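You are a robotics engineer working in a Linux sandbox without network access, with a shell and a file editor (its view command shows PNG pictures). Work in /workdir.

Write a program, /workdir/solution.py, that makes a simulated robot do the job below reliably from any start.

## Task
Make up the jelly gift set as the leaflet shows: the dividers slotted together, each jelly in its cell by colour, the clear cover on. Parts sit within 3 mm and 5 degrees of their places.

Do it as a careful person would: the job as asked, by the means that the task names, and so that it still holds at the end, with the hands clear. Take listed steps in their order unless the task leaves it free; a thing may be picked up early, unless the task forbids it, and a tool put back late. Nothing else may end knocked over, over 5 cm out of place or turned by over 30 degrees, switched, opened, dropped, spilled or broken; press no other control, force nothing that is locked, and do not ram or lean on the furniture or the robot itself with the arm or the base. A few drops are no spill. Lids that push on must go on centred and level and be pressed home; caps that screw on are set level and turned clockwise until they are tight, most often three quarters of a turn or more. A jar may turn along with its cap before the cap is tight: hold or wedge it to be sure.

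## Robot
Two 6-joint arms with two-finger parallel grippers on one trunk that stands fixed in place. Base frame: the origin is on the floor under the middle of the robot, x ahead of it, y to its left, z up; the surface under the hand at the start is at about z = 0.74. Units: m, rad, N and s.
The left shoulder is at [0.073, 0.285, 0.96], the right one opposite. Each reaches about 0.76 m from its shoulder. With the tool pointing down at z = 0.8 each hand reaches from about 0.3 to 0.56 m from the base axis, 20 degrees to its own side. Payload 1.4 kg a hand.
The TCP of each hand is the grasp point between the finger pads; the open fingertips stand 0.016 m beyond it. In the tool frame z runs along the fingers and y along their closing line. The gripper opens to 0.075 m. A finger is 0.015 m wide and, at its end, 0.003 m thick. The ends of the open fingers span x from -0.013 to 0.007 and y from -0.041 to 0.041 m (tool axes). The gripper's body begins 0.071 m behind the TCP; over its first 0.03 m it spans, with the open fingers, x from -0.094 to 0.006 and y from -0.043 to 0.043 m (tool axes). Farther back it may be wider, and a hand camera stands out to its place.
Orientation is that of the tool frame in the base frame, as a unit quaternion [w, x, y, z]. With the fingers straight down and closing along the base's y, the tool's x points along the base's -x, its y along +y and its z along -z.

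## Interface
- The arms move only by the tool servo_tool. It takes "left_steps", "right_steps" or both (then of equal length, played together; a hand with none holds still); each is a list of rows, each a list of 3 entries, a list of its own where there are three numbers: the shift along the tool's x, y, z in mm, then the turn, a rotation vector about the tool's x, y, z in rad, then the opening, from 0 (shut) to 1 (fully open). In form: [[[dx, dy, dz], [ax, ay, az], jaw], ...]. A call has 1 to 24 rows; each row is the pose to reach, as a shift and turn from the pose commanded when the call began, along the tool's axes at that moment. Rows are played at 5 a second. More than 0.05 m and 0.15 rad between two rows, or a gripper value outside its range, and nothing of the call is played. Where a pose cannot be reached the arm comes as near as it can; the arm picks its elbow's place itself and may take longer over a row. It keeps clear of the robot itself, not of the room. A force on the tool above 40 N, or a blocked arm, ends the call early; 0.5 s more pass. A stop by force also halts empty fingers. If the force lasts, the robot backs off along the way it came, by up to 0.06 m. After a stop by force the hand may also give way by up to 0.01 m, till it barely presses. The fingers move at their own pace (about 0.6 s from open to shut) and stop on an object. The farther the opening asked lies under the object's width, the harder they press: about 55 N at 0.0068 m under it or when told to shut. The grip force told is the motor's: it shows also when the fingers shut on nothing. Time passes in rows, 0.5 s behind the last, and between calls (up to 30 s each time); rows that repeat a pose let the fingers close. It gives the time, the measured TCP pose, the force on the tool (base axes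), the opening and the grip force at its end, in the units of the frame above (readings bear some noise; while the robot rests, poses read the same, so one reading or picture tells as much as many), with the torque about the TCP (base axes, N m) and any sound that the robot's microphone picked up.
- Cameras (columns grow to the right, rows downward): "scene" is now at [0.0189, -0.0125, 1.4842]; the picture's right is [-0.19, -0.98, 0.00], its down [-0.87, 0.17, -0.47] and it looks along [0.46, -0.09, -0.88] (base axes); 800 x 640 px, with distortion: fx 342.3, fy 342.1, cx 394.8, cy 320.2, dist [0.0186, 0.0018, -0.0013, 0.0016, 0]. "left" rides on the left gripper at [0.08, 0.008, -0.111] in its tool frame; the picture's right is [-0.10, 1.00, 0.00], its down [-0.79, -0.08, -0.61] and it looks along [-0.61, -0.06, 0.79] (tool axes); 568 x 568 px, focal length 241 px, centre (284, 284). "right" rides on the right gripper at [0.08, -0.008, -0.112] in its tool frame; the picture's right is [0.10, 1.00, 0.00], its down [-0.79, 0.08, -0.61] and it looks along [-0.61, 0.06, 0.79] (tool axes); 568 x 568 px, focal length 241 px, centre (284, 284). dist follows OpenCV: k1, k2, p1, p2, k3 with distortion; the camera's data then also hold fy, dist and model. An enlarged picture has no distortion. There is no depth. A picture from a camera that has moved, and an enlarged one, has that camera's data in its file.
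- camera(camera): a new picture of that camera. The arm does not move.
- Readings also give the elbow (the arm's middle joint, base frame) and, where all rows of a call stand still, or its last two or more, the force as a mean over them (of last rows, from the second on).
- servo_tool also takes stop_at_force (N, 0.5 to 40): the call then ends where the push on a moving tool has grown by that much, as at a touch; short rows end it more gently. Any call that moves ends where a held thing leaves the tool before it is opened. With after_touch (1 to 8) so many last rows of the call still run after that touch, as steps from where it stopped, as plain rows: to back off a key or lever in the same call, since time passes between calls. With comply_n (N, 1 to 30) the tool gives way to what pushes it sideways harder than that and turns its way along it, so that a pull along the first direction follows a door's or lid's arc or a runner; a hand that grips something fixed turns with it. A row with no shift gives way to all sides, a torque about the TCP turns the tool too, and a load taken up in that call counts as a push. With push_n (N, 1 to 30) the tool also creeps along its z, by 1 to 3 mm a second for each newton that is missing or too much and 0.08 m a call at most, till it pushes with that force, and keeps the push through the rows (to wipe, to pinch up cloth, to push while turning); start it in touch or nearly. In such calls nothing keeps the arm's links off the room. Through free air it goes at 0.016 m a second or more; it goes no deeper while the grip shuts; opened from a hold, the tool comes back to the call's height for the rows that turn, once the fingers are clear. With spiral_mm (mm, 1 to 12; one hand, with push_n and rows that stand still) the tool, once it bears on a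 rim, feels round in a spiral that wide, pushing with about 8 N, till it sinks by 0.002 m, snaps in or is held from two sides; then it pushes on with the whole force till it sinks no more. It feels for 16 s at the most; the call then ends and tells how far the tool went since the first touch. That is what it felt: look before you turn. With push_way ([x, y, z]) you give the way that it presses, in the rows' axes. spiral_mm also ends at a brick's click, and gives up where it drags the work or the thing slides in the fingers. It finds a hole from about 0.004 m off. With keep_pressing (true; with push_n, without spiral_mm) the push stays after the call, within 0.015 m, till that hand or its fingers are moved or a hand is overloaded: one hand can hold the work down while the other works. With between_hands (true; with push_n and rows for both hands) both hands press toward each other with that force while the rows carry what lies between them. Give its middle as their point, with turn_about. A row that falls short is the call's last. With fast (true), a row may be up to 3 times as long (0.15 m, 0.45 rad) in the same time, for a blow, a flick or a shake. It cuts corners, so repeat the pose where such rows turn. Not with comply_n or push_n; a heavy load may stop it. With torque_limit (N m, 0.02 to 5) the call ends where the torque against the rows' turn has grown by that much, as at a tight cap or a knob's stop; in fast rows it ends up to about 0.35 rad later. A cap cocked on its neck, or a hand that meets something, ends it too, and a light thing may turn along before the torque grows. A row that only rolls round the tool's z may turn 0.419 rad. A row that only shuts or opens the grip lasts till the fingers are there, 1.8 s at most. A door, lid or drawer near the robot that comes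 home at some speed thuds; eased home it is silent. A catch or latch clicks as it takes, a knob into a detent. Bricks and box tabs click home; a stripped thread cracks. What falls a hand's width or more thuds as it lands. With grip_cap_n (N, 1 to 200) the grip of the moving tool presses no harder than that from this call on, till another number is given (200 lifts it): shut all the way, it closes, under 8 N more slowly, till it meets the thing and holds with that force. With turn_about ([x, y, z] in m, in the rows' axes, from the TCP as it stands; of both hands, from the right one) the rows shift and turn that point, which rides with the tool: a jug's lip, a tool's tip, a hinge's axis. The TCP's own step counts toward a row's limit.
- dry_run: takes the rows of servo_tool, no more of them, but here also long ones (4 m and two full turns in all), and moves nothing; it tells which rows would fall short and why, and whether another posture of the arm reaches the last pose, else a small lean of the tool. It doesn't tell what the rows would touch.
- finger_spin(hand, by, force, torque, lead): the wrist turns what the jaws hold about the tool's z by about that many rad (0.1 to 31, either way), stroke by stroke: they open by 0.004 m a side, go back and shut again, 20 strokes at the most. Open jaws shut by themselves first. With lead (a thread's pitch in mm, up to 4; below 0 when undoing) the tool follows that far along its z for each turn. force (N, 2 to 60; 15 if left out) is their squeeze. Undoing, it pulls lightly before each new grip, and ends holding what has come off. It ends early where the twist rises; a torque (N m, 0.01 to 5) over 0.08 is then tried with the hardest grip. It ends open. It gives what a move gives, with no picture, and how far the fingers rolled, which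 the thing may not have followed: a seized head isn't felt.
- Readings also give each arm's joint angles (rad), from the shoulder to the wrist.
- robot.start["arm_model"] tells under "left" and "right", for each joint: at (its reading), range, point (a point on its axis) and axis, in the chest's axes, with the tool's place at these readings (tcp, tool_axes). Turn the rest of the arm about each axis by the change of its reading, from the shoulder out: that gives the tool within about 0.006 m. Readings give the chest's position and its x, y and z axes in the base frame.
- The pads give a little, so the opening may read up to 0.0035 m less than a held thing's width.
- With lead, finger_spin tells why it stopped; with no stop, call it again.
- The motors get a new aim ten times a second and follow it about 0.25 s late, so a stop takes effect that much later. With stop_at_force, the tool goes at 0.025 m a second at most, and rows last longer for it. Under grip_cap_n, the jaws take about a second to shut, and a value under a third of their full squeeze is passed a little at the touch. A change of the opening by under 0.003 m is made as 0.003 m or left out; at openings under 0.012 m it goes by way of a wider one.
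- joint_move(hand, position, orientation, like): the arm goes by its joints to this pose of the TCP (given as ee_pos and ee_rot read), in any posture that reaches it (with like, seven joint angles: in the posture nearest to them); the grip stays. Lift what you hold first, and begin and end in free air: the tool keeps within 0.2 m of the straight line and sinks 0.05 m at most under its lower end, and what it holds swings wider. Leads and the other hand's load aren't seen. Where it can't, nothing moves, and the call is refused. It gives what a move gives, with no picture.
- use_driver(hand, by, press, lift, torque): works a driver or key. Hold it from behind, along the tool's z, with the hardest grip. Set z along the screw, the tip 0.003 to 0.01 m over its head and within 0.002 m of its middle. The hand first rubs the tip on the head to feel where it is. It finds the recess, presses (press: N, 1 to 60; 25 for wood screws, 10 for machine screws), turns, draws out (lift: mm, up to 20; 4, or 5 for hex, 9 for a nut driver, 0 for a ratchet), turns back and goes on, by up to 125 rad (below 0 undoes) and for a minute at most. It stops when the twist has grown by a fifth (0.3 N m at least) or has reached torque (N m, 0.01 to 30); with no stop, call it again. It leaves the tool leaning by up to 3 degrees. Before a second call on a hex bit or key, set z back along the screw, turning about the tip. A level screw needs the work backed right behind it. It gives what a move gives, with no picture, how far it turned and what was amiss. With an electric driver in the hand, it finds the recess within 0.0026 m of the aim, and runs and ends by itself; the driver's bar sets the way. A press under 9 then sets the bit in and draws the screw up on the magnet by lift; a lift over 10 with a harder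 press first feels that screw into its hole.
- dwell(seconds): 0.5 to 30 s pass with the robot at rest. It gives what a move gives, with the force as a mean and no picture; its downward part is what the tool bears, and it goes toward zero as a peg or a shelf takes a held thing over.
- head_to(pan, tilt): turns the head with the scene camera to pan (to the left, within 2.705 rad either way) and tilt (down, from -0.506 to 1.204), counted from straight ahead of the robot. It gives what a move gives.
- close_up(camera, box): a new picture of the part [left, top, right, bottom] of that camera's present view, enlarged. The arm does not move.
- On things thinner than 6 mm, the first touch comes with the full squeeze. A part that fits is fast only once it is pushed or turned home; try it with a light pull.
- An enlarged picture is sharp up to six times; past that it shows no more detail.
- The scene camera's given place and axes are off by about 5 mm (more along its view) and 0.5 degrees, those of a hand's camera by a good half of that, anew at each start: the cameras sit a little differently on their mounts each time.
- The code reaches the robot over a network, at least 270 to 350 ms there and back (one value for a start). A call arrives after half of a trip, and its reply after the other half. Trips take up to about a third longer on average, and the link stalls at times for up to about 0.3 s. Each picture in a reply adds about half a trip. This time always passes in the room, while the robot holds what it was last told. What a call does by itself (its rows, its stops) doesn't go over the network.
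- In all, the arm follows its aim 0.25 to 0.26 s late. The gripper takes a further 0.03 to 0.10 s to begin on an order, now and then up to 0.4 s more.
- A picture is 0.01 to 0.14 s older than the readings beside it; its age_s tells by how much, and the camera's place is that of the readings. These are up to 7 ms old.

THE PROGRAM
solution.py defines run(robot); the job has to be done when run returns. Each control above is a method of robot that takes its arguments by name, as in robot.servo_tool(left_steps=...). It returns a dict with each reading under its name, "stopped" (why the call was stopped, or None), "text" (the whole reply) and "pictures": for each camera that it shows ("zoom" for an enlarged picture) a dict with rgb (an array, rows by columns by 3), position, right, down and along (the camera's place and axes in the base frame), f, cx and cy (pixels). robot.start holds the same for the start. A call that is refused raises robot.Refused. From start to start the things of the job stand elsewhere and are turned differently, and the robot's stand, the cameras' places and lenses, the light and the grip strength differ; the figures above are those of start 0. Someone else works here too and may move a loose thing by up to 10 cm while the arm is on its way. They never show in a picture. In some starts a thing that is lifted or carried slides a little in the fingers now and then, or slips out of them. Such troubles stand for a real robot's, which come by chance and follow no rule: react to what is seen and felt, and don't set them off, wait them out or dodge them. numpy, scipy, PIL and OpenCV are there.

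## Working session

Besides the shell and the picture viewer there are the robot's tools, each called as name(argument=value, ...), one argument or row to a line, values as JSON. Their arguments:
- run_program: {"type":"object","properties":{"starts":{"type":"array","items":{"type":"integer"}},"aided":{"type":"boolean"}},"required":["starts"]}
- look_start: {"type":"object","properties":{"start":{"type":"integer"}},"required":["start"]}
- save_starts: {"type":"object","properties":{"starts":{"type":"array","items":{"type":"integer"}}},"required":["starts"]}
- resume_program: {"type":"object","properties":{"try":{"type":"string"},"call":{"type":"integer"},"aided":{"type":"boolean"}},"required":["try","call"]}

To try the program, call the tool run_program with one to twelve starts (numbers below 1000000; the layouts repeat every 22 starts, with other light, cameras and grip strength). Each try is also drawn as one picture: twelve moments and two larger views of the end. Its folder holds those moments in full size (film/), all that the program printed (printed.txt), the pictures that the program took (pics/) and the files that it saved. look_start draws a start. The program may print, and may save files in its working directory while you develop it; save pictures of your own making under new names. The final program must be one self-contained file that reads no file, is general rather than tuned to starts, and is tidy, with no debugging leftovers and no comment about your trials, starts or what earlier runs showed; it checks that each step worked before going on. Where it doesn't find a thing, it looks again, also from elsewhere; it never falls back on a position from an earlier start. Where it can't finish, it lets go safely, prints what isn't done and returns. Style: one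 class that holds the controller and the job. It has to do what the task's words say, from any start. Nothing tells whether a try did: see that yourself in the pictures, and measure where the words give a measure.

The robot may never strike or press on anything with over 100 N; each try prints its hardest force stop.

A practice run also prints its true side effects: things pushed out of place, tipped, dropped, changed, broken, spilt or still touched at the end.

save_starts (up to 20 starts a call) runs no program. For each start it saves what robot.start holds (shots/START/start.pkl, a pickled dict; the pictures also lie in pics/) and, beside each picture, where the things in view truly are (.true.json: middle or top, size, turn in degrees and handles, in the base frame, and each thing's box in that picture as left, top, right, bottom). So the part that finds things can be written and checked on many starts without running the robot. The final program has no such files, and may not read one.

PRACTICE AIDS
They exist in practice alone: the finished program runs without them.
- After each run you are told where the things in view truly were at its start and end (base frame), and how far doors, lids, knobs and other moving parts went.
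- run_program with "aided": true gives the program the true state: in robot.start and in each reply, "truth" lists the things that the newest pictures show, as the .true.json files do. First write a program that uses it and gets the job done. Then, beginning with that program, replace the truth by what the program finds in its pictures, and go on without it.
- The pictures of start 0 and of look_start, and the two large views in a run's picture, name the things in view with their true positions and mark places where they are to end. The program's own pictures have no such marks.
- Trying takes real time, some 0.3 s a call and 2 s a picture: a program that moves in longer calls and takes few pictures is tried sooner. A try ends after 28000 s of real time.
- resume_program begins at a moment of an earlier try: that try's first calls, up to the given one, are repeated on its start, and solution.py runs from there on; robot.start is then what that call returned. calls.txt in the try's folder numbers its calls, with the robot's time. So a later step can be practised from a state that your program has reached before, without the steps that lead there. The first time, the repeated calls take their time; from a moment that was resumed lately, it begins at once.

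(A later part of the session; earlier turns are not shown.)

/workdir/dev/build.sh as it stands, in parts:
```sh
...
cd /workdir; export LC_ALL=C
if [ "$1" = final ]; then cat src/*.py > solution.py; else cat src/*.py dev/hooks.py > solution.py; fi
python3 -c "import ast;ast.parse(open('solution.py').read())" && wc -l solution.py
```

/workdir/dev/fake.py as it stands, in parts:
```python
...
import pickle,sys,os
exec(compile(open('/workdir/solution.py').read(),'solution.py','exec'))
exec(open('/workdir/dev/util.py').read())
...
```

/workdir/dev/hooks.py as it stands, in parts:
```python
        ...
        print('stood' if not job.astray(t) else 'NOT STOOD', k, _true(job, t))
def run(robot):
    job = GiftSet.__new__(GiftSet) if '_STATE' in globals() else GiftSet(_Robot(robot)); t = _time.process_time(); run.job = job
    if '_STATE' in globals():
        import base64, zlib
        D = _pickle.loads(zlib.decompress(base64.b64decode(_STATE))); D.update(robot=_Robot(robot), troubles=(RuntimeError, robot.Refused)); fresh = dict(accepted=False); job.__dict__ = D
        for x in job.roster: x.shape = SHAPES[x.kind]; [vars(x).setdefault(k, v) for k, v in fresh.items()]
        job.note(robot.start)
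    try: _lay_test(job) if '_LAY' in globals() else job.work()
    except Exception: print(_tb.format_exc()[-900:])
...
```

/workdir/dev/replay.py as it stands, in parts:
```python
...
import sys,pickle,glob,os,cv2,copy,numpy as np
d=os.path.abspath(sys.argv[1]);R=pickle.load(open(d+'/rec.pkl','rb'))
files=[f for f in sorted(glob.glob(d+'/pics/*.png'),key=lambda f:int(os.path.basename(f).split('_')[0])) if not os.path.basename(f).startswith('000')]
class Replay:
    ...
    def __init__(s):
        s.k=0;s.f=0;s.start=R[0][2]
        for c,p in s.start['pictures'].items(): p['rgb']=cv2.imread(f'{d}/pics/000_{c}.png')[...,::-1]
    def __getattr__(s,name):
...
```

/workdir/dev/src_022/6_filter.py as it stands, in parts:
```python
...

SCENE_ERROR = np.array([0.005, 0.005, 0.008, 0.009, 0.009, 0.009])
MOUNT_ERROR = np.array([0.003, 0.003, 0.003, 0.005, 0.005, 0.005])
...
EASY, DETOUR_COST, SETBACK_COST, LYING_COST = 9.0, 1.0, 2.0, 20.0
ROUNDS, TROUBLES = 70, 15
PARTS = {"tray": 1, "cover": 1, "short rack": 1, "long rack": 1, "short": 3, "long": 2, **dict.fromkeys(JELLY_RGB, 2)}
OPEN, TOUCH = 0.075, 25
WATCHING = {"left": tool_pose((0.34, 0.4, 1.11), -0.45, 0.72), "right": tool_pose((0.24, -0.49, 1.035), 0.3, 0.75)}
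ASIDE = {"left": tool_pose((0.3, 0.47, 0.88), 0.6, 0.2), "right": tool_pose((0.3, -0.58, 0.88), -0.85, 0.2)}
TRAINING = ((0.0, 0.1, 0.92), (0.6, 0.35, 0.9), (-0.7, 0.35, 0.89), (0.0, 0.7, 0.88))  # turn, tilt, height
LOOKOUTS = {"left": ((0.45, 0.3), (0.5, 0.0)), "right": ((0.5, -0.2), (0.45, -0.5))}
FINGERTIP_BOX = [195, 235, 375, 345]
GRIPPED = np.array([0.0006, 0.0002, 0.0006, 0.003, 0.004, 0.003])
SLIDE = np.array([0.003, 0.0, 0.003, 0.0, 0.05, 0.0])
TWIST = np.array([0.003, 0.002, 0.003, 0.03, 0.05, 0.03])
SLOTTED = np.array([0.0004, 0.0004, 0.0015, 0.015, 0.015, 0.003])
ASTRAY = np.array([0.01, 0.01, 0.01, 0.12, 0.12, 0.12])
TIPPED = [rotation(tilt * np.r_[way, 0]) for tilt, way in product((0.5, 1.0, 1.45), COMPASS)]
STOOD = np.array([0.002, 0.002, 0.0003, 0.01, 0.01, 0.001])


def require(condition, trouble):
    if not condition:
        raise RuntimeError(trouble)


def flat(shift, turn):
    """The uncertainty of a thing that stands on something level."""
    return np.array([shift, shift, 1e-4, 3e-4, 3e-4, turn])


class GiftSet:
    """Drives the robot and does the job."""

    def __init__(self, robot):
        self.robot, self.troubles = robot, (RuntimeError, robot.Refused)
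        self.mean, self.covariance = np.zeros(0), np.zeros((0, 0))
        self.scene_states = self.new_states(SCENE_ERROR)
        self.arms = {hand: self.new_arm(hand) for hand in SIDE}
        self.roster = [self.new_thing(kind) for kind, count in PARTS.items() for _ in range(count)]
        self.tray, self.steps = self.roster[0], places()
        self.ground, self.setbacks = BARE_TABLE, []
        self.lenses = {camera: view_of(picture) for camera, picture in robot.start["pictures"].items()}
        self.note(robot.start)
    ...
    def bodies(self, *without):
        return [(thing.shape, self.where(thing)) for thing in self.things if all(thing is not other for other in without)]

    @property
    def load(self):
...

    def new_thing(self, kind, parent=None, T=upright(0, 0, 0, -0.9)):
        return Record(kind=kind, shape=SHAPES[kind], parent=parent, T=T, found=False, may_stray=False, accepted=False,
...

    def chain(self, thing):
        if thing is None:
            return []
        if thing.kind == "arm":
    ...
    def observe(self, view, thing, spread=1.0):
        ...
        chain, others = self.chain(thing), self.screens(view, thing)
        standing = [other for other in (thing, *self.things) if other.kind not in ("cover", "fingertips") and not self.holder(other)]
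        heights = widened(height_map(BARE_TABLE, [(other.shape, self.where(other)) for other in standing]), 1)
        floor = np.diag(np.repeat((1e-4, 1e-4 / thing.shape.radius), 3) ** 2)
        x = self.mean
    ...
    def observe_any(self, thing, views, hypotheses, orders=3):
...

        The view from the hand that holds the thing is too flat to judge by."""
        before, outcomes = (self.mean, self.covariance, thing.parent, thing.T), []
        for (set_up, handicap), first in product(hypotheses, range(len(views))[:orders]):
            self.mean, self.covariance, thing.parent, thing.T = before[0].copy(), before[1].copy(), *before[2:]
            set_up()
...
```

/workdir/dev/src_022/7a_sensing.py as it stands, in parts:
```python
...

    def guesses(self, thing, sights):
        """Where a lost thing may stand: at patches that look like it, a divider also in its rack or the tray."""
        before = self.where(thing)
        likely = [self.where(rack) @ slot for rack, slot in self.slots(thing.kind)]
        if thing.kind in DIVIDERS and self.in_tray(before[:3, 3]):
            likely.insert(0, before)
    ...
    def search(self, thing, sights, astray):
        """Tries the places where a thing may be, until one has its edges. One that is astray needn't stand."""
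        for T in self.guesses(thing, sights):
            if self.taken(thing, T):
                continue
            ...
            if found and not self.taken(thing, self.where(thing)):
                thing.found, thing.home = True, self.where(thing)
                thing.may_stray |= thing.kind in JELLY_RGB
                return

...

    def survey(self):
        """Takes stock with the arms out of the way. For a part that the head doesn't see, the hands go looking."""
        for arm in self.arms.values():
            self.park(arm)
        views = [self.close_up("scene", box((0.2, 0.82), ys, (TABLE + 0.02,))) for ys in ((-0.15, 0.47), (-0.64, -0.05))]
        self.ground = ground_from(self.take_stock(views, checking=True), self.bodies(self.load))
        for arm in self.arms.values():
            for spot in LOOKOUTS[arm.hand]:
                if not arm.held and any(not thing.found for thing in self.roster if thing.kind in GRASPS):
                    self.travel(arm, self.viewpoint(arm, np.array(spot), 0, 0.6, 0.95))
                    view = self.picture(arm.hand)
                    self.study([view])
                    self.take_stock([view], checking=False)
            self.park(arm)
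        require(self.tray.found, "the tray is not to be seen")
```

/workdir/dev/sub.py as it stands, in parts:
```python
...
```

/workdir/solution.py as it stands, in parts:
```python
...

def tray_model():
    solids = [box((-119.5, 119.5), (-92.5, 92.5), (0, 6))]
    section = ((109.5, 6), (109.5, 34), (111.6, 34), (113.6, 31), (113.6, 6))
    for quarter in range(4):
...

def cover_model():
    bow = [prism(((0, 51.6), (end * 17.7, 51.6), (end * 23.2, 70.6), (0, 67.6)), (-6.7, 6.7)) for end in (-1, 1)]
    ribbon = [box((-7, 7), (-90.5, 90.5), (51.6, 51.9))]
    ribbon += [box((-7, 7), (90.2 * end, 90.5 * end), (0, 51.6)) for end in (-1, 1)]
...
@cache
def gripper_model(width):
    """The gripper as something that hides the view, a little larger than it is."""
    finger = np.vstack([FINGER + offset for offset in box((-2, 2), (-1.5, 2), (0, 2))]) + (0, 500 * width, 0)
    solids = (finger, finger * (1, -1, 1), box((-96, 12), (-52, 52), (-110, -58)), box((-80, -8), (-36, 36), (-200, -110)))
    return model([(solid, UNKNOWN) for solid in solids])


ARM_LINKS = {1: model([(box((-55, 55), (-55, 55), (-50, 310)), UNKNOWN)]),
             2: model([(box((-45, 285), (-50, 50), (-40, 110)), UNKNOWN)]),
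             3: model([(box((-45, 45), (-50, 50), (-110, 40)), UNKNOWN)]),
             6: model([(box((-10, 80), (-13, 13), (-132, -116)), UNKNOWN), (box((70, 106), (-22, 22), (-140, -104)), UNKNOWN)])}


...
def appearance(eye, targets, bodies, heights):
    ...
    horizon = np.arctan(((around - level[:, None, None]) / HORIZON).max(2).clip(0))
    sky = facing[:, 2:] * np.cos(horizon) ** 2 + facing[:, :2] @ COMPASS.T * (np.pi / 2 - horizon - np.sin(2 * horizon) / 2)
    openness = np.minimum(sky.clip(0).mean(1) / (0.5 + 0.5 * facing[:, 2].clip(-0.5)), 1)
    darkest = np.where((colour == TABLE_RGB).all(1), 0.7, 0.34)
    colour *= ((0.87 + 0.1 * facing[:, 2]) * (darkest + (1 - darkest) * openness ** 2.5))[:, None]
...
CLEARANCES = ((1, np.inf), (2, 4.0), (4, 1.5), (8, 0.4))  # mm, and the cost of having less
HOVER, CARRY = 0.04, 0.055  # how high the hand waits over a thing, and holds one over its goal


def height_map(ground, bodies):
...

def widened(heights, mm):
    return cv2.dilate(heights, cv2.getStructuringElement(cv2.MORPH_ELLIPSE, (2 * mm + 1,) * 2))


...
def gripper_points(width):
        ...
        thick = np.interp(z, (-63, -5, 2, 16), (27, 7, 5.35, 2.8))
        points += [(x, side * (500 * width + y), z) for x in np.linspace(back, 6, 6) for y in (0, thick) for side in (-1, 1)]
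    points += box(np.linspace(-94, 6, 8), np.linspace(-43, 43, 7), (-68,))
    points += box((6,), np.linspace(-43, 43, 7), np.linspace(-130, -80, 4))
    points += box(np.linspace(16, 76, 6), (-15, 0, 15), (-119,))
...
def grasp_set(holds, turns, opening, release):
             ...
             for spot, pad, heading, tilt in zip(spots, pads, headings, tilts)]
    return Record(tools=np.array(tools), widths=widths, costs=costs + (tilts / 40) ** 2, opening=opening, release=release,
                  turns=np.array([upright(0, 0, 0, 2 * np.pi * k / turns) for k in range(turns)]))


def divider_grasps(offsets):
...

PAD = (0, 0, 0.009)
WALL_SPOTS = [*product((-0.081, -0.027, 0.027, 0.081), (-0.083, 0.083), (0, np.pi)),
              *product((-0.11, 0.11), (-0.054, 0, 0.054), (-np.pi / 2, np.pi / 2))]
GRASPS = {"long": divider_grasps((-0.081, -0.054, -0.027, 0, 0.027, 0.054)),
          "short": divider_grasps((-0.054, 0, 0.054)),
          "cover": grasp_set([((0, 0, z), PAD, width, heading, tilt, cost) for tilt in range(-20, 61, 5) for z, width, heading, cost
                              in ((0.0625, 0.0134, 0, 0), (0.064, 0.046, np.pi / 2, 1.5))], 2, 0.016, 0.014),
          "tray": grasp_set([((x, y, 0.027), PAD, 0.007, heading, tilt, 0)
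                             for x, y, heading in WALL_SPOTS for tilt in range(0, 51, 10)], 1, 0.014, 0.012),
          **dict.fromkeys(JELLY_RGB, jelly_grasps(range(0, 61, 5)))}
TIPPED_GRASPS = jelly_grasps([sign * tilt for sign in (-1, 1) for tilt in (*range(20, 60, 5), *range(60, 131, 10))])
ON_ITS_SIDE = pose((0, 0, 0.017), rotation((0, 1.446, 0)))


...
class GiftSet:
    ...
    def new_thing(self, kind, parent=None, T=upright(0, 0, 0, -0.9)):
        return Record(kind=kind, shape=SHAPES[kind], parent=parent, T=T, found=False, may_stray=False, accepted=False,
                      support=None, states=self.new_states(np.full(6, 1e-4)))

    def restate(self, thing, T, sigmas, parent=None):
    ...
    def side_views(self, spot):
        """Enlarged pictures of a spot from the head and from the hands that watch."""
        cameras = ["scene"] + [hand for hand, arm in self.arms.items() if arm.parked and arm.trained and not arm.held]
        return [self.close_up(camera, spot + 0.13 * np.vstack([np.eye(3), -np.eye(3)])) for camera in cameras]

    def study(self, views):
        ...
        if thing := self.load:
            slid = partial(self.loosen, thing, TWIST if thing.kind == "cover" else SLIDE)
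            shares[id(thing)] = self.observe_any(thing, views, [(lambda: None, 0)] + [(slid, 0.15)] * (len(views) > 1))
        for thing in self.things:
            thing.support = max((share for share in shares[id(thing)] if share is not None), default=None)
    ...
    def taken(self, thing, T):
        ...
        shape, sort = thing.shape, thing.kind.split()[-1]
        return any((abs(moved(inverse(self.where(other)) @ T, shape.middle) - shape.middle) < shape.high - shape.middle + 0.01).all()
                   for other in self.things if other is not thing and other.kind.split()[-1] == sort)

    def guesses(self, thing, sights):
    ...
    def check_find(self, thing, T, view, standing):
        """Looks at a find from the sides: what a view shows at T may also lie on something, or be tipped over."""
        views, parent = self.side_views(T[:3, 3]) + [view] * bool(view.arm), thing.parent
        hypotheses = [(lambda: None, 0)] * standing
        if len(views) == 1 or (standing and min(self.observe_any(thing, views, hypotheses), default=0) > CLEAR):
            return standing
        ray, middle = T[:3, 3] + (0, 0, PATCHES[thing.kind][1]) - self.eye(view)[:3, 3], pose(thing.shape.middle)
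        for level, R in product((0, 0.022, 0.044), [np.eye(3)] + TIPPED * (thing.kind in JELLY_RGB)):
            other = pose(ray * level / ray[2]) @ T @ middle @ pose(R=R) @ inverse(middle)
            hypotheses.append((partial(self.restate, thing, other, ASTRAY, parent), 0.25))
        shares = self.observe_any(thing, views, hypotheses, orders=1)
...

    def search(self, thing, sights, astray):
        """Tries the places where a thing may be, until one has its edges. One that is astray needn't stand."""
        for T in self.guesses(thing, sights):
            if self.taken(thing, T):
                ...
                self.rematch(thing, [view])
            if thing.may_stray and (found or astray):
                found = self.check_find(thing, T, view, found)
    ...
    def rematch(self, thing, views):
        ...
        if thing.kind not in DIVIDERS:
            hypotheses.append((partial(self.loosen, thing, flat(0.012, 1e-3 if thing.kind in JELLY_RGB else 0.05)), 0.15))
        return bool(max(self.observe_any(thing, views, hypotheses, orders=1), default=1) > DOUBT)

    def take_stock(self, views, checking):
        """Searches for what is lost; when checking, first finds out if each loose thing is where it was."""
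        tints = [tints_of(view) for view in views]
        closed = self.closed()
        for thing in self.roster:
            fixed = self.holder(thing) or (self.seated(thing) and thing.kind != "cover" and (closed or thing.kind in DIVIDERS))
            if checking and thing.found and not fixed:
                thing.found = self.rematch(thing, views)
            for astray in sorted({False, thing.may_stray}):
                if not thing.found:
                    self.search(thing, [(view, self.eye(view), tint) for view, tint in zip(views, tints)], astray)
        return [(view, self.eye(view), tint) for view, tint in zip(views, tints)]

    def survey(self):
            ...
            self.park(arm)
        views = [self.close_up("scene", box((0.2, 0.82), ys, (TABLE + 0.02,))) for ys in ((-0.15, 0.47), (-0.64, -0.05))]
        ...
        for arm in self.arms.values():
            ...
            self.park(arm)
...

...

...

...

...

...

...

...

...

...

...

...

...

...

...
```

```bash
cd /workdir && cat > /tmp/e1.py <<'E'
exec(open('dev/sub.py').read())
# ---- models
sub('2','''    solids = (finger, finger * (1, -1, 1), box((-96, 12), (-52, 52), (-110, -58)), box((-80, -8), (-36, 36), (-200, -110)))
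    return model([(solid, UNKNOWN) for solid in solids])


ARM_LINKS = {1: model([(box((-55, 55), (-55, 55), (-50, 310)), UNKNOWN)]),
             2: model([(box((-45, 285), (-50, 50), (-40, 110)), UNKNOWN)]),
             3: model([(box((-45, 45), (-50, 50), (-110, 40)), UNKNOWN)]),
             6: model([(box((-10, 80), (-13, 13), (-132, -116)), UNKNOWN), (box((70, 106), (-22, 22), (-140, -104)), UNKNOWN)])}
''','''    return screen_model(finger, finger * (1, -1, 1),
                        box((-96, 12), (-52, 52), (-110, -58)), box((-80, -8), (-36, 36), (-200, -110)))


ARM_LINKS = {1: screen_model(box((-55, 55), (-55, 55), (-50, 310))),
             2: screen_model(box((-45, 285), (-50, 50), (-40, 110))),
             3: screen_model(box((-45, 45), (-50, 50), (-110, 40))),
             6: screen_model(box((-10, 80), (-13, 13), (-132, -116)), box((70, 106), (-22, 22), (-140, -104)))}
''')
sub('2','''@cache
def gripper_model(width):
    """The gripper as something that hides the view, a little larger than it is."""
''','''def screen_model(*solids):
    """A part of the robot, which only hides the view. It is a little larger than the part itself."""
    return model([(solid, UNKNOWN) for solid in solids])


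@cache
def gripper_model(width):
''')
sub('2','''def tray_model():
''','''def tray_model():
    """The floor with its flange, and four walls with grooves between their inner ribs."""
''')
sub('2','''def cover_model():
''','''def cover_model():
    """The clear box, its ribbon, and the bow that serves as a handle."""
''')
# ---- vision
sub('3','''    sky = facing[:, 2:] * np.cos(horizon) ** 2 + facing[:, :2] @ COMPASS.T * (np.pi / 2 - horizon - np.sin(2 * horizon) / 2)
''','''    sky = facing[:, 2:] * np.cos(horizon) ** 2
    sky += facing[:, :2] @ COMPASS.T * (np.pi / 2 - horizon - np.sin(2 * horizon) / 2)
''')
# ---- planning
sub('5','''        points += [(x, side * (500 * width + y), z) for x in np.linspace(back, 6, 6) for y in (0, thick) for side in (-1, 1)]
''','''        points += [(x, side * (500 * width + y), z)
                   for x, y, side in product(np.linspace(back, 6, 6), (0, thick), (-1, 1))]
''')
sub('5','''    return Record(tools=np.array(tools), widths=widths, costs=costs + (tilts / 40) ** 2, opening=opening, release=release,
                  turns=np.array([upright(0, 0, 0, 2 * np.pi * k / turns) for k in range(turns)]))
''','''    return Record(tools=np.array(tools), widths=widths, costs=costs + (tilts / 40) ** 2,
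                  turns=np.array([upright(0, 0, 0, 2 * np.pi * k / turns) for k in range(turns)]),
                  opening=opening, release=release)
''')
sub('5','''PAD = (0, 0, 0.009)
WALL_SPOTS = [*product((-0.081, -0.027, 0.027, 0.081), (-0.083, 0.083), (0, np.pi)),
              *product((-0.11, 0.11), (-0.054, 0, 0.054), (-np.pi / 2, np.pi / 2))]
GRASPS = {"long": divider_grasps((-0.081, -0.054, -0.027, 0, 0.027, 0.054)),
          "short": divider_grasps((-0.054, 0, 0.054)),
          "cover": grasp_set([((0, 0, z), PAD, width, heading, tilt, cost) for tilt in range(-20, 61, 5) for z, width, heading, cost
                              in ((0.0625, 0.0134, 0, 0), (0.064, 0.046, np.pi / 2, 1.5))], 2, 0.016, 0.014),
          "tray": grasp_set([((x, y, 0.027), PAD, 0.007, heading, tilt, 0)
                             for x, y, heading in WALL_SPOTS for tilt in range(0, 51, 10)], 1, 0.014, 0.012),
          **dict.fromkeys(JELLY_RGB, jelly_grasps(range(0, 61, 5)))}
''','''def cover_grasps():
    """The bow is best pinched by its flat sides, else by its ends."""
    pinches = ((0.0625, 0.0134, 0, 0), (0.064, 0.046, np.pi / 2, 1.5))
    return grasp_set([((0, 0, z), PAD, width, heading, tilt, cost)
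                      for tilt in range(-20, 61, 5) for z, width, heading, cost in pinches], 2, 0.016, 0.014)


def tray_grasps():
    """The tray is pinched by a wall, between the grooves."""
    spots = [*product((-0.081, -0.027, 0.027, 0.081), (-0.083, 0.083), (0, np.pi)),
             *product((-0.11, 0.11), (-0.054, 0, 0.054), (-np.pi / 2, np.pi / 2))]
    return grasp_set([((x, y, 0.027), PAD, 0.007, heading, tilt, 0)
                      for x, y, heading in spots for tilt in range(0, 51, 10)], 1, 0.014, 0.012)


GRASPS = {"long": divider_grasps((-0.081, -0.054, -0.027, 0, 0.027, 0.054)),
          "short": divider_grasps((-0.054, 0, 0.054)), "cover": cover_grasps(), "tray": tray_grasps(),
          **dict.fromkeys(JELLY_RGB, jelly_grasps(range(0, 61, 5)))}
''')
sub('5','''HOVER, CARRY = 0.04, 0.055  # how high the hand waits over a thing, and holds one over its goal
''','''HOVER, CARRY = 0.04, 0.055  # how high the hand waits over a thing, and holds one over its goal
PAD = (0, 0, 0.009)  # where thin things lie between the fingers
''')
sub('5','''ON_ITS_SIDE = pose((0, 0, 0.017), rotation((0, 1.446, 0)))
''','''ON_ITS_SIDE = pose((0, 0, 0.017), rotation((0, 1.446, 0)))  # how a jelly lies on the table
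''')
sub('5','''def widened(heights, mm):
''','''def widened(heights, mm):
    """The heights with a margin around everything."""
''')
# ---- constants of the class
f='/workdir/src/6_filter.py'; s=open(f).read()
a,b=s.index('SCENE_ERROR ='),s.index('def require')
s=s[:a]+'''PARTS = {"tray": 1, "cover": 1, "short rack": 1, "long rack": 1, "short": 3, "long": 2, **dict.fromkeys(JELLY_RGB, 2)}
FACING = upright(0, 0, 0, -0.9)  # parts look the same turned round; the yaw nearer to this one is taken

# How far cameras, links and joints may be from what is read.
SCENE_ERROR = np.array([0.005, 0.005, 0.008, 0.009, 0.009, 0.009])
MOUNT_ERROR = np.array([0.003, 0.003, 0.003, 0.005, 0.005, 0.005])
SHOULDER_ERROR = np.array([0.002, 0.002, 0.002, 0.005, 0.005, 0.005])
LINK_ERROR = np.array([0.0007, 0.0007, 0.0007, 0.003, 0.003, 0.003])
JOINT_OFFSET = np.array([0.015, 0.015, 0.02, 0.035, 0.035, 0.035])
JOINT_PLAY = np.array([0.0014, 0.0005, 0.0004, 0.0008, 0.0008, 0.0008])
JOINT_SAG = np.array([0.0, 0.015, 0.015, 0.015, 0.015, 0.0])

# How far a part may be from where it is thought to be, by what has happened to it.
GRIPPED = np.array([0.0006, 0.0002, 0.0006, 0.003, 0.004, 0.003])
SLID = np.array([0.003, 0.0, 0.003, 0.0, 0.05, 0.0])
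TWISTED = np.array([0.003, 0.002, 0.003, 0.03, 0.05, 0.03])
SLOTTED = np.array([0.0004, 0.0004, 0.0015, 0.015, 0.015, 0.003])
STOOD = np.array([0.002, 0.002, 0.0003, 0.01, 0.01, 0.001])
FALLEN = np.array([0.01, 0.01, 0.01, 0.12, 0.12, 0.12])
TIPPED = [rotation(tilt * np.r_[way, 0]) for tilt, way in product((0.5, 1.0, 1.45), COMPASS)]

DOUBT, SUPPORT, CLEAR = 0.25, 0.45, 0.55  # shares of a thing's edges: too few, enough to learn from, beyond doubt
FIT, KEPT = 0.7, 0.85  # shares of the allowed error within which a part is accepted, and then left, in its place
EASY, DETOUR_COST, SETBACK_COST, LYING_COST = 9.0, 1.0, 2.0, 20.0
ROUNDS, TROUBLES = 70, 15  # how many moves and troubles there may be before giving up
OPEN = 0.075
TOUCH, JELLY_SQUEEZE, FULL_SQUEEZE = 25, 25, 200  # N

# Where the hands wait, empty or loaded, and from where they look.
WATCHING = {"left": tool_pose((0.34, 0.4, 1.11), -0.45, 0.72), "right": tool_pose((0.24, -0.49, 1.035), 0.3, 0.75)}
ASIDE = {"left": tool_pose((0.3, 0.47, 0.88), 0.6, 0.2), "right": tool_pose((0.3, -0.58, 0.88), -0.85, 0.2)}
TRAINING = ((0.0, 0.1, 0.92), (0.6, 0.35, 0.9), (-0.7, 0.35, 0.89), (0.0, 0.7, 0.88))  # turn, tilt, height
LOOKOUTS = {"left": ((0.45, 0.3), (0.5, 0.0)), "right": ((0.5, -0.2), (0.45, -0.5))}
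FINGERTIP_BOX = [195, 235, 375, 345]


'''+s[b:]
open(f,'w').write(s)
sub('6','''    """Drives the robot and does the job."""
''','''    """Drives the robot and does the job.

    A thing rides on a parent: an arm, the tray, a rack, or None for the table. A way tells which arm
    takes which thing by which grip to which goal. A step that fails raises a trouble; the robot
    then takes stock and plans anew."""
''')
sub('6','''        return [(thing.shape, self.where(thing)) for thing in self.things if all(thing is not other for other in without)]
''','''        return [(thing.shape, self.where(thing)) for thing in self.things
                if not any(thing is other for other in without)]
''')
sub('6','T=upright(0, 0, 0, -0.9))','T=FACING)')
sub('6','''        standing = [other for other in (thing, *self.things) if other.kind not in ("cover", "fingertips") and not self.holder(other)]
        heights = widened(height_map(BARE_TABLE, [(other.shape, self.where(other)) for other in standing]), 1)
''','''        shading = [(other.shape, self.where(other)) for other in (thing, *self.things)
                   if other.kind not in ("cover", "fingertips") and not self.holder(other)]
        heights = widened(height_map(BARE_TABLE, shading), 1)
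''')
sub('6','''    def chain(self, thing):
''','''    def chain(self, thing):
        """The steps from the base to an arm's tool or to a thing."""
''')
sub('6','''        for (set_up, handicap), first in product(hypotheses, range(len(views))[:orders]):
''','''        for (set_up, handicap), first in product(hypotheses, range(min(len(views), orders))):
''')
sub('6','''        The view from the hand that holds the thing is too flat to judge by."""
''','''        Each is tried with the views in so many orders. The view from the hand that holds the thing
        is too flat to judge by. Gives the shares of the edges that were found."""
''')
sub('6','''def flat(shift, turn):''','''def unchanged():
    """The hypothesis that a thing is where it is thought to be."""


def flat(shift, turn):''')
# ---- sensing
sub('7a','''        cameras = ["scene"] + [hand for hand, arm in self.arms.items() if arm.parked and arm.trained and not arm.held]
        return [self.close_up(camera, spot + 0.13 * np.vstack([np.eye(3), -np.eye(3)])) for camera in cameras]
''','''        hands = [hand for hand, arm in self.arms.items() if arm.parked and arm.trained and not arm.held]
        return [self.close_up(camera, spot + 0.13 * np.vstack([np.eye(3), -np.eye(3)])) for camera in ("scene", *hands)]
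''')
sub('7a','''            slid = partial(self.loosen, thing, TWIST if thing.kind == "cover" else SLIDE)
            shares[id(thing)] = self.observe_any(thing, views, [(lambda: None, 0)] + [(slid, 0.15)] * (len(views) > 1))
''','''            hypotheses = [(unchanged, 0)]
            if len(views) > 1:
                hypotheses.append((partial(self.loosen, thing, TWISTED if thing.kind == "cover" else SLID), 0.15))
            shares[id(thing)] = self.observe_any(thing, views, hypotheses)
''')
sub('7a','''        return any((abs(moved(inverse(self.where(other)) @ T, shape.middle) - shape.middle) < shape.high - shape.middle + 0.01).all()
                   for other in self.things if other is not thing and other.kind.split()[-1] == sort)
''','''        gaps = [abs(moved(inverse(self.where(other)) @ T, shape.middle) - shape.middle)
                for other in self.things if other is not thing and other.kind.split()[-1] == sort]
        return any((gap < shape.high - shape.middle + 0.01).all() for gap in gaps)
''')
sub('7a','''        views, parent = self.side_views(T[:3, 3]) + [view] * bool(view.arm), thing.parent
        hypotheses = [(lambda: None, 0)] * standing
''','''        views, parent = self.side_views(T[:3, 3]) + ([view] if view.arm else []), thing.parent
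        hypotheses = [(unchanged, 0)] if standing else []
''')
sub('7a','''        for level, R in product((0, 0.022, 0.044), [np.eye(3)] + TIPPED * (thing.kind in JELLY_RGB)):
''','''        for level, R in product((0, 0.022, 0.044), [np.eye(3)] + (TIPPED if thing.kind in JELLY_RGB else [])):
''')
sub('7a','other, ASTRAY, parent','other, FALLEN, parent')
sub('7a','''    def search(self, thing, sights, astray):
        """Tries the places where a thing may be, until one has its edges. One that is astray needn't stand."""
''','''    def search(self, thing, sights, fallen):
        """Tries the places where a thing may be, until one has its edges. One that has fallen needn't stand."""
''')
sub('7a','(found or astray)','(found or fallen)')
sub('7a','''            hypotheses.append((partial(self.loosen, thing, flat(0.012, 1e-3 if thing.kind in JELLY_RGB else 0.05)), 0.15))
''','''            pushed = flat(0.012, 1e-3 if thing.kind in JELLY_RGB else 0.05)
            hypotheses.append((partial(self.loosen, thing, pushed), 0.15))
''')
sub('7a','''        tints = [tints_of(view) for view in views]
        closed = self.closed()
        for thing in self.roster:
            fixed = self.holder(thing) or (self.seated(thing) and thing.kind != "cover" and (closed or thing.kind in DIVIDERS))
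            if checking and thing.found and not fixed:
                thing.found = self.rematch(thing, views)
            for astray in sorted({False, thing.may_stray}):
                if not thing.found:
                    self.search(thing, [(view, self.eye(view), tint) for view, tint in zip(views, tints)], astray)
        return [(view, self.eye(view), tint) for view, tint in zip(views, tints)]
''','''        def sights():
            return [(view, self.eye(view), tint) for view, tint in zip(views, tints)]

        tints, closed = [tints_of(view) for view in views], self.closed()
        for thing in self.roster:
            fixed = thing.kind in DIVIDERS or (closed and thing.kind in JELLY_RGB)
            if checking and thing.found and not self.holder(thing) and not (fixed and self.seated(thing)):
                thing.found = self.rematch(thing, views)
            if not thing.found:
                self.search(thing, sights(), fallen=False)
            if not thing.found and thing.may_stray:
                self.search(thing, sights(), fallen=True)
        return sights()
''')
sub('7a','''        views = [self.close_up("scene", box((0.2, 0.82), ys, (TABLE + 0.02,))) for ys in ((-0.15, 0.47), (-0.64, -0.05))]
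''','''        halves = [box((0.2, 0.82), ys, (TABLE + 0.02,)) for ys in ((-0.15, 0.47), (-0.64, -0.05))]
        views = [self.close_up("scene", half) for half in halves]
''')
sub('7a','''        require(self.tray.found, "the tray is not to be seen")
''','''        require(self.tray.found, "the tray is not to be seen")

''')
# ---- choosing
sub('7b','''    def levels(self, *without):
''','''    def levels(self, *without):
        """The heights over the table, once for each of the clearances."""
''')
sub('7b','''        for width in set(grasps.widths):
            chosen = np.isfinite(costs).any(0) & (grasps.widths == width)[:, None]
            costs[:, chosen] += room_cost(levels, tools[chosen], width + (grasps.release if releasing else grasps.opening))
''','''        wider = grasps.release if releasing else grasps.opening
        for width in set(grasps.widths):
            chosen = np.isfinite(costs).any(0) & (grasps.widths == width)[:, None]
            costs[:, chosen] += room_cost(levels, tools[chosen], width + wider)
''')
sub('7b','''        """By arm, grasp and turn, the cost of having the hand at a thing that stands at T."""
''','''        """By arm, grasp and turn, the cost of having the hand at a thing that stands at T.

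        A pose like one in which there was trouble costs more."""
''')
sub('7b','''            return [(rack, slot) for rack, slot in self.slots(thing.kind) if not self.taken(thing, self.where(rack) @ slot)]
''','''            return [(rack, slot) for rack, slot in self.slots(thing.kind)
                    if not self.taken(thing, self.where(rack) @ slot)]
''')
sub('7b','''        ways = [Record(cost=np.inf)]
        for base, rest in self.rests(thing, levels) if np.isfinite(picks.min() + np.min(puts)) else []:
''','''        if np.isinf(picks.min() + np.min(puts)):
            return NO_WAY
        ways = [NO_WAY]
        for base, rest in self.rests(thing, levels):
''')
sub('7b','best = Record(cost=np.inf)','best = NO_WAY')
sub('6','''ROUNDS, TROUBLES''','''NO_WAY = Record(cost=np.inf)
ROUNDS, TROUBLES''')
sub('7b','''        picks = [self.picks(thing, self.levels(thing))[1].min(2)[:, None] for thing in self.things
                 if thing.kind == place.kind not in JELLY_RGB and not self.seated(thing)]
        return np.max([(pick + puts).min((0, 2)) for pick in picks or [0]], axis=0)
''','''        waiting = [thing for thing in self.things if thing.kind == place.kind and not self.seated(thing)]
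        if place.kind in JELLY_RGB or not waiting:
            return puts.min((0, 2))
        picks = [self.picks(thing, self.levels(thing))[1].min(2)[:, None] for thing in waiting]
        return np.max([(pick + puts).min((0, 2)) for pick in picks], axis=0)
''')
# ---- moving
sub('8','''    def true_pose(self, arm, command):
''','''    def true_pose(self, arm, command):
        """Where the tool truly is when it reads as commanded."""
''')
sub('8','''        rise = depth_in(heights, np.array([self.true_pose(arm, P) for P in path_through(path, 0.015)]), points).max() + 0.01
''','''        passed = np.array([self.true_pose(arm, P) for P in path_through(path, 0.015)])
        rise = depth_in(heights, passed, points).max() + 0.01
''')
sub('8','width, squeeze=200)','width, squeeze=FULL_SQUEEZE)')
sub('8','''        Rows count from the last command. A stop resets it; the readings after that tell to what."""
''','''        Rows count from the last command. A stop resets that command; the mean of the readings after
        the following free moves tells to what."""
''')
# ---- job
sub('9','''        if not arm.held:
            self.study(views)
        if arm.held or (thing.support or 0) < SUPPORT:
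            self.study(self.side_views(self.where(arm.held or thing)[:3, 3]) + views * bool(arm.held))
''','''        if arm.held:
            self.study(self.side_views(self.where(arm.held)[:3, 3]) + views)
        else:
            self.study(views)
            if (thing.support or 0) < SUPPORT:
                self.study(self.side_views(self.where(thing)[:3, 3]))
''')
sub('9','''    def take(self, way):
''','''    def take(self, way):
        """Grips a thing. The closing fingers draw it to their middle and square it up."""
''')
sub('9','squeeze=25 if thing.kind in JELLY_RGB else 200)','JELLY_SQUEEZE if thing.kind in JELLY_RGB else FULL_SQUEEZE)')
sub('9','''        height, tolerance = (0.008, 0.006) if not way.base else (0.0, 0.0012) if way.thing.kind in JELLY_RGB else (0.034, 0.001)
''','''        if not way.base:
            height, tolerance = 0.008, 0.006
        elif way.thing.kind in JELLY_RGB:
            height, tolerance = 0.0, 0.0012
        else:
            height, tolerance = 0.034, 0.001
''')
sub('9','''    def put(self, way):
''','''    def put(self, way):
        """Carries the held thing to its goal. If it jams there, it is lifted and lined up again."""
''')
sub('9','''    def drag(self, way):
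''','''    def drag(self, way):
        """Draws the tray over the table."""
''')
sub('9','''    def release(self, way):
''','''    def release(self, way):
        """Lets go, rises and looks where the thing has come to rest."""
''')
sub('9','''            self.restate(thing, self.where(way.base) @ way.goal, STOOD if thing.kind in JELLY_RGB else SLOTTED, way.base)
''','''            play = STOOD if thing.kind in JELLY_RGB else SLOTTED
            self.restate(thing, self.where(way.base) @ way.goal, play, way.base)
''')
sub('9','''        self.drag(way) if way.thing is self.tray else self.put(way)
''','''        if way.thing is self.tray:
            self.drag(way)
        else:
            self.put(way)
''')
E
python3 /tmp/e1.py && dev/build.sh && cat src/*.py | awk 'length>120' ; grep -n "SLIDE\|TWIST\b\|ASTRAY\|WALL_SPOTS" src/*.py dev/hooks.py
cat > dev/same.py <<'E'
# replays a run with the present solution.py and tells where its calls first differ from the recorded ones
import sys,pickle,glob,os,cv2,copy,numpy as np
d=os.path.abspath(sys.argv[1]);R=pickle.load(open(d+'/rec.pkl','rb'))
files=[f for f in sorted(glob.glob(d+'/pics/*.png'),key=lambda f:int(os.path.basename(f).split('_')[0])) if not os.path.basename(f).startswith('000')]
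def flat_(x):
    if isinstance(x,(list,tuple)): return [z for y in x for z in flat_(y)]
    return [] if isinstance(x,str) else [float(x)]
class Replay:
    Refused=KeyError
    def __init__(s):
        s.k=0;s.f=0;s.start=R[0][2];s.worst=0
        for c,p in s.start['pictures'].items(): p['rgb']=cv2.imread(f'{d}/pics/000_{c}.png')[...,::-1]
    def __getattr__(s,name):
        def call(**kw):
            s.k+=1;n,kw0,r=R[s.k]
            a,b=flat_(list(kw.values())),flat_(list(kw0.values()))
            if n!=name or list(kw)!=list(kw0) or len(a)!=len(b): sys.exit('differs at %d %s %s'%(s.k,n,name))
            s.worst=max(s.worst,np.abs(np.subtract(a,b)).max(initial=0));r=copy.deepcopy(r)
            for c,p in r['pictures'].items():
                p['rgb']=cv2.imread(files[s.f])[...,::-1];s.f+=1
            return r
        return call
exec(compile(open('/workdir/solution.py').read(),'solution.py','exec'))
rob=Replay();os.chdir('/tmp')
try: run(rob)
finally: sys.stdout.write('replayed %d of %d, worst %.4f\n'%(rob.k,len(R)-1,rob.worst))
E
export OMP_NUM_THREADS=1; (timeout 570 python3 dev/same.py runs/022_start57 > /tmp/s57.txt 2>&1 &  timeout 570 python3 dev/same.py runs/022_start64 > /tmp/s64.txt 2>&1; wait); tail -n 4 /tmp/s57.txt /tmp/s64.txt | cut -c1-200
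```

```text
1587 solution.py
==> /tmp/s57.txt <==
[509] the left arm was stopped on its way: stopped in row 8 (left hand): the held thing left the tool; the commanded pose is now the measured one
[556] The gift set is made up.
calls 556, 979 s, cpu 169 s; found 21; misfits co0.21 sh0.04 sh0.06 sh0.20 lo0.12 lo0.12 or0.57 or0.60 pu0.26 pu0.53 gr0.33 gr0.47 pi0.52 pi0.30 ye0.12 ye0.42 re0.16 re0.59
replayed 556 of 556, worst 0.0000

==> /tmp/s64.txt <==
[280] the tray is not where it should be
[617] The gift set is made up.
calls 617, 1176 s, cpu 194 s; found 21; misfits co0.19 sh0.04 sh0.12 sh0.15 lo0.06 lo0.03 or0.34 or0.20 pu0.37 pu0.26 gr0.19 gr0.33 pi0.21 pi0.17 ye0.39 ye0.32 re0.15 re0.35
replayed 617 of 617, worst 0.0000
```

```bash
cd /workdir && cat > /tmp/e2.py <<'E'
exec(open('dev/sub.py').read())
sub('6','''        return Record(kind=kind, shape=SHAPES[kind], parent=parent, T=T, found=False, may_stray=False, accepted=False,
                      support=None, states=self.new_states(np.full(6, 1e-4)))
''','''        return Record(kind=kind, shape=SHAPES[kind], parent=parent, T=T, states=self.new_states(np.full(6, 1e-4)),
                      found=False, home=None, support=None, may_stray=False, accepted=False)
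''')
sub('6','(RuntimeError, robot.Refused)','(RuntimeError, ValueError, robot.Refused)')
sub('7a','''    def guesses(self, thing, sights):
        """Where a lost thing may stand: at patches that look like it, a divider also in its rack or the tray."""
        before = self.where(thing)
''','''    def guesses(self, thing, before, sights):
        """Where a lost thing may stand: at patches that look like it, a divider also in its rack or the tray."""
''')
sub('7a','''        for T in self.guesses(thing, sights):
''','''        before = self.where(thing)
        for T in self.guesses(thing, before, sights):
''')
sub('7a','''                thing.found, thing.home = True, self.where(thing)
                thing.may_stray |= thing.kind in JELLY_RGB
''','''                thing.found, thing.may_stray = True, thing.may_stray or thing.kind in JELLY_RGB
                if thing.home is None or np.linalg.norm((self.where(thing) - before)[:2, 3]) > 0.02:
                    thing.home = self.where(thing)
''')
f='/workdir/src/7a_sensing.py'; s=open(f).read()
s=s[:s.index('    def survey')]+'''    def survey(self):
        """Takes stock from the head, with the arms out of the way."""
        for arm in self.arms.values():
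            self.park(arm)
        halves = [box((0.2, 0.82), ys, (TABLE + 0.02,)) for ys in ((-0.15, 0.47), (-0.64, -0.05))]
        views = [self.close_up("scene", half) for half in halves]
        self.ground = ground_from(self.take_stock(views, checking=True), self.bodies(self.load))

    def look_for(self, things):
        """Takes the hands' cameras over the table for as long as one of these things is missing."""
        for arm in self.arms.values():
            for spot in LOOKOUTS[arm.hand]:
                if not arm.held and not all(thing.found for thing in things):
                    self.travel(arm, self.viewpoint(arm, np.array(spot), 0, 0.6, 0.95))
                    view = self.picture(arm.hand)
                    self.study([view])
                    self.take_stock([view], checking=False)
            self.park(arm)

'''
open(f,'w').write(s)
sub('9','''        self.survey()
        for arm in self.arms.values():
            if not arm.trained:
                self.train(arm)
''','''        self.survey()
        self.look_for([self.tray])
        require(self.tray.found, "the tray is not to be seen")
        for arm in self.arms.values():
            if not arm.trained:
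                self.train(arm)
        self.look_for([thing for thing in self.roster if thing.kind in GRASPS])
''')
sub('9','''    def get_ready(self):
''','''    def get_ready(self):
        """Gets the hands clear, finds the parts, and learns the arms' errors if that is still to do."""
''')
sub('dev/hooks.py','''def run(robot):
''','''def _paths_test(job):
    """exercises the program's own rare paths: lookouts, setting a held part down, giving up"""
    search = GiftSet.search; hidden = [job.roster[k] for k in (1, 5, 9, 14, 20)]
    GiftSet.search = lambda s, t, sights, **k: None if any(t is h for h in hidden) and not sights[0][0].arm else search(s, t, sights, **k)
    job.get_ready(); GiftSet.search = search
    print('lookouts', [(t.kind, t.found, _true(job, t)[8:]) for t in hidden if t.found], 'missing', [t.kind for t in job.roster if not t.found])
    job.get_ready()
    for t in (job.roster[7], job.roster[4], job.roster[12], job.roster[1]):
        try:
            way = job.detour(t); _log('WAY', t.kind, way.cost)
            for a in job.arms.values(): a is way.arm or job.park(a)
            job.take(way); job.get_ready(); job.finish(); print('set down', t.kind, _true(job, t))
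        except job.troubles as e: print('FAILED', t.kind, e); job.get_ready()
def run(robot):
''')
sub('dev/hooks.py',"try: _lay_test(job) if '_LAY' in globals() else job.work()","try: _lay_test(job) if '_LAY' in globals() else _paths_test(job) if '_PATHS' in globals() else job.work()")
E
python3 /tmp/e2.py && dev/build.sh && echo "_PATHS=1" >> solution.py && timeout 500 python3 dev/fake.py 0 2>&1 | tail -8 | cut -c1-300
```

```text
1607 solution.py
  File "solution.py", line 1207, in play
  File "solution.py", line 1507, in call
  File "/workdir/dev/fake.py", line 20, in servo_tool
    s.T[h]=P;s.w[h]=max(j*.075,WAY[0].width if j==0 else 0);s.t+=.5+.2*len(rows);return s.reply()
                               ^^^^^^^^^^^^
AttributeError: 'NoneType' object has no attribute 'width'

calls 50, 90 s, cpu 12 s; found 21; misfits co38.82 sh100.69 sh84.55 sh92.23 lo55.29 lo43.31 or116.75 or84.16 pu87.38 pu59.42 gr148.76 gr43.21 pi117.52 pi54.82 ye94.75 ye91.39 re136.79 re31.12
```

```bash
cd /workdir && python3 - <<'E'
exec(open('dev/sub.py').read())
sub('dev/hooks.py',"way = job.detour(t); _log('WAY', t.kind, way.cost)","way = job.detour(t); require(np.isfinite(way.cost), 'no way'); _way(job, way)")
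E
dev/build.sh && echo "_PATHS=1" >> solution.py
```

```text
1607 solution.py
```

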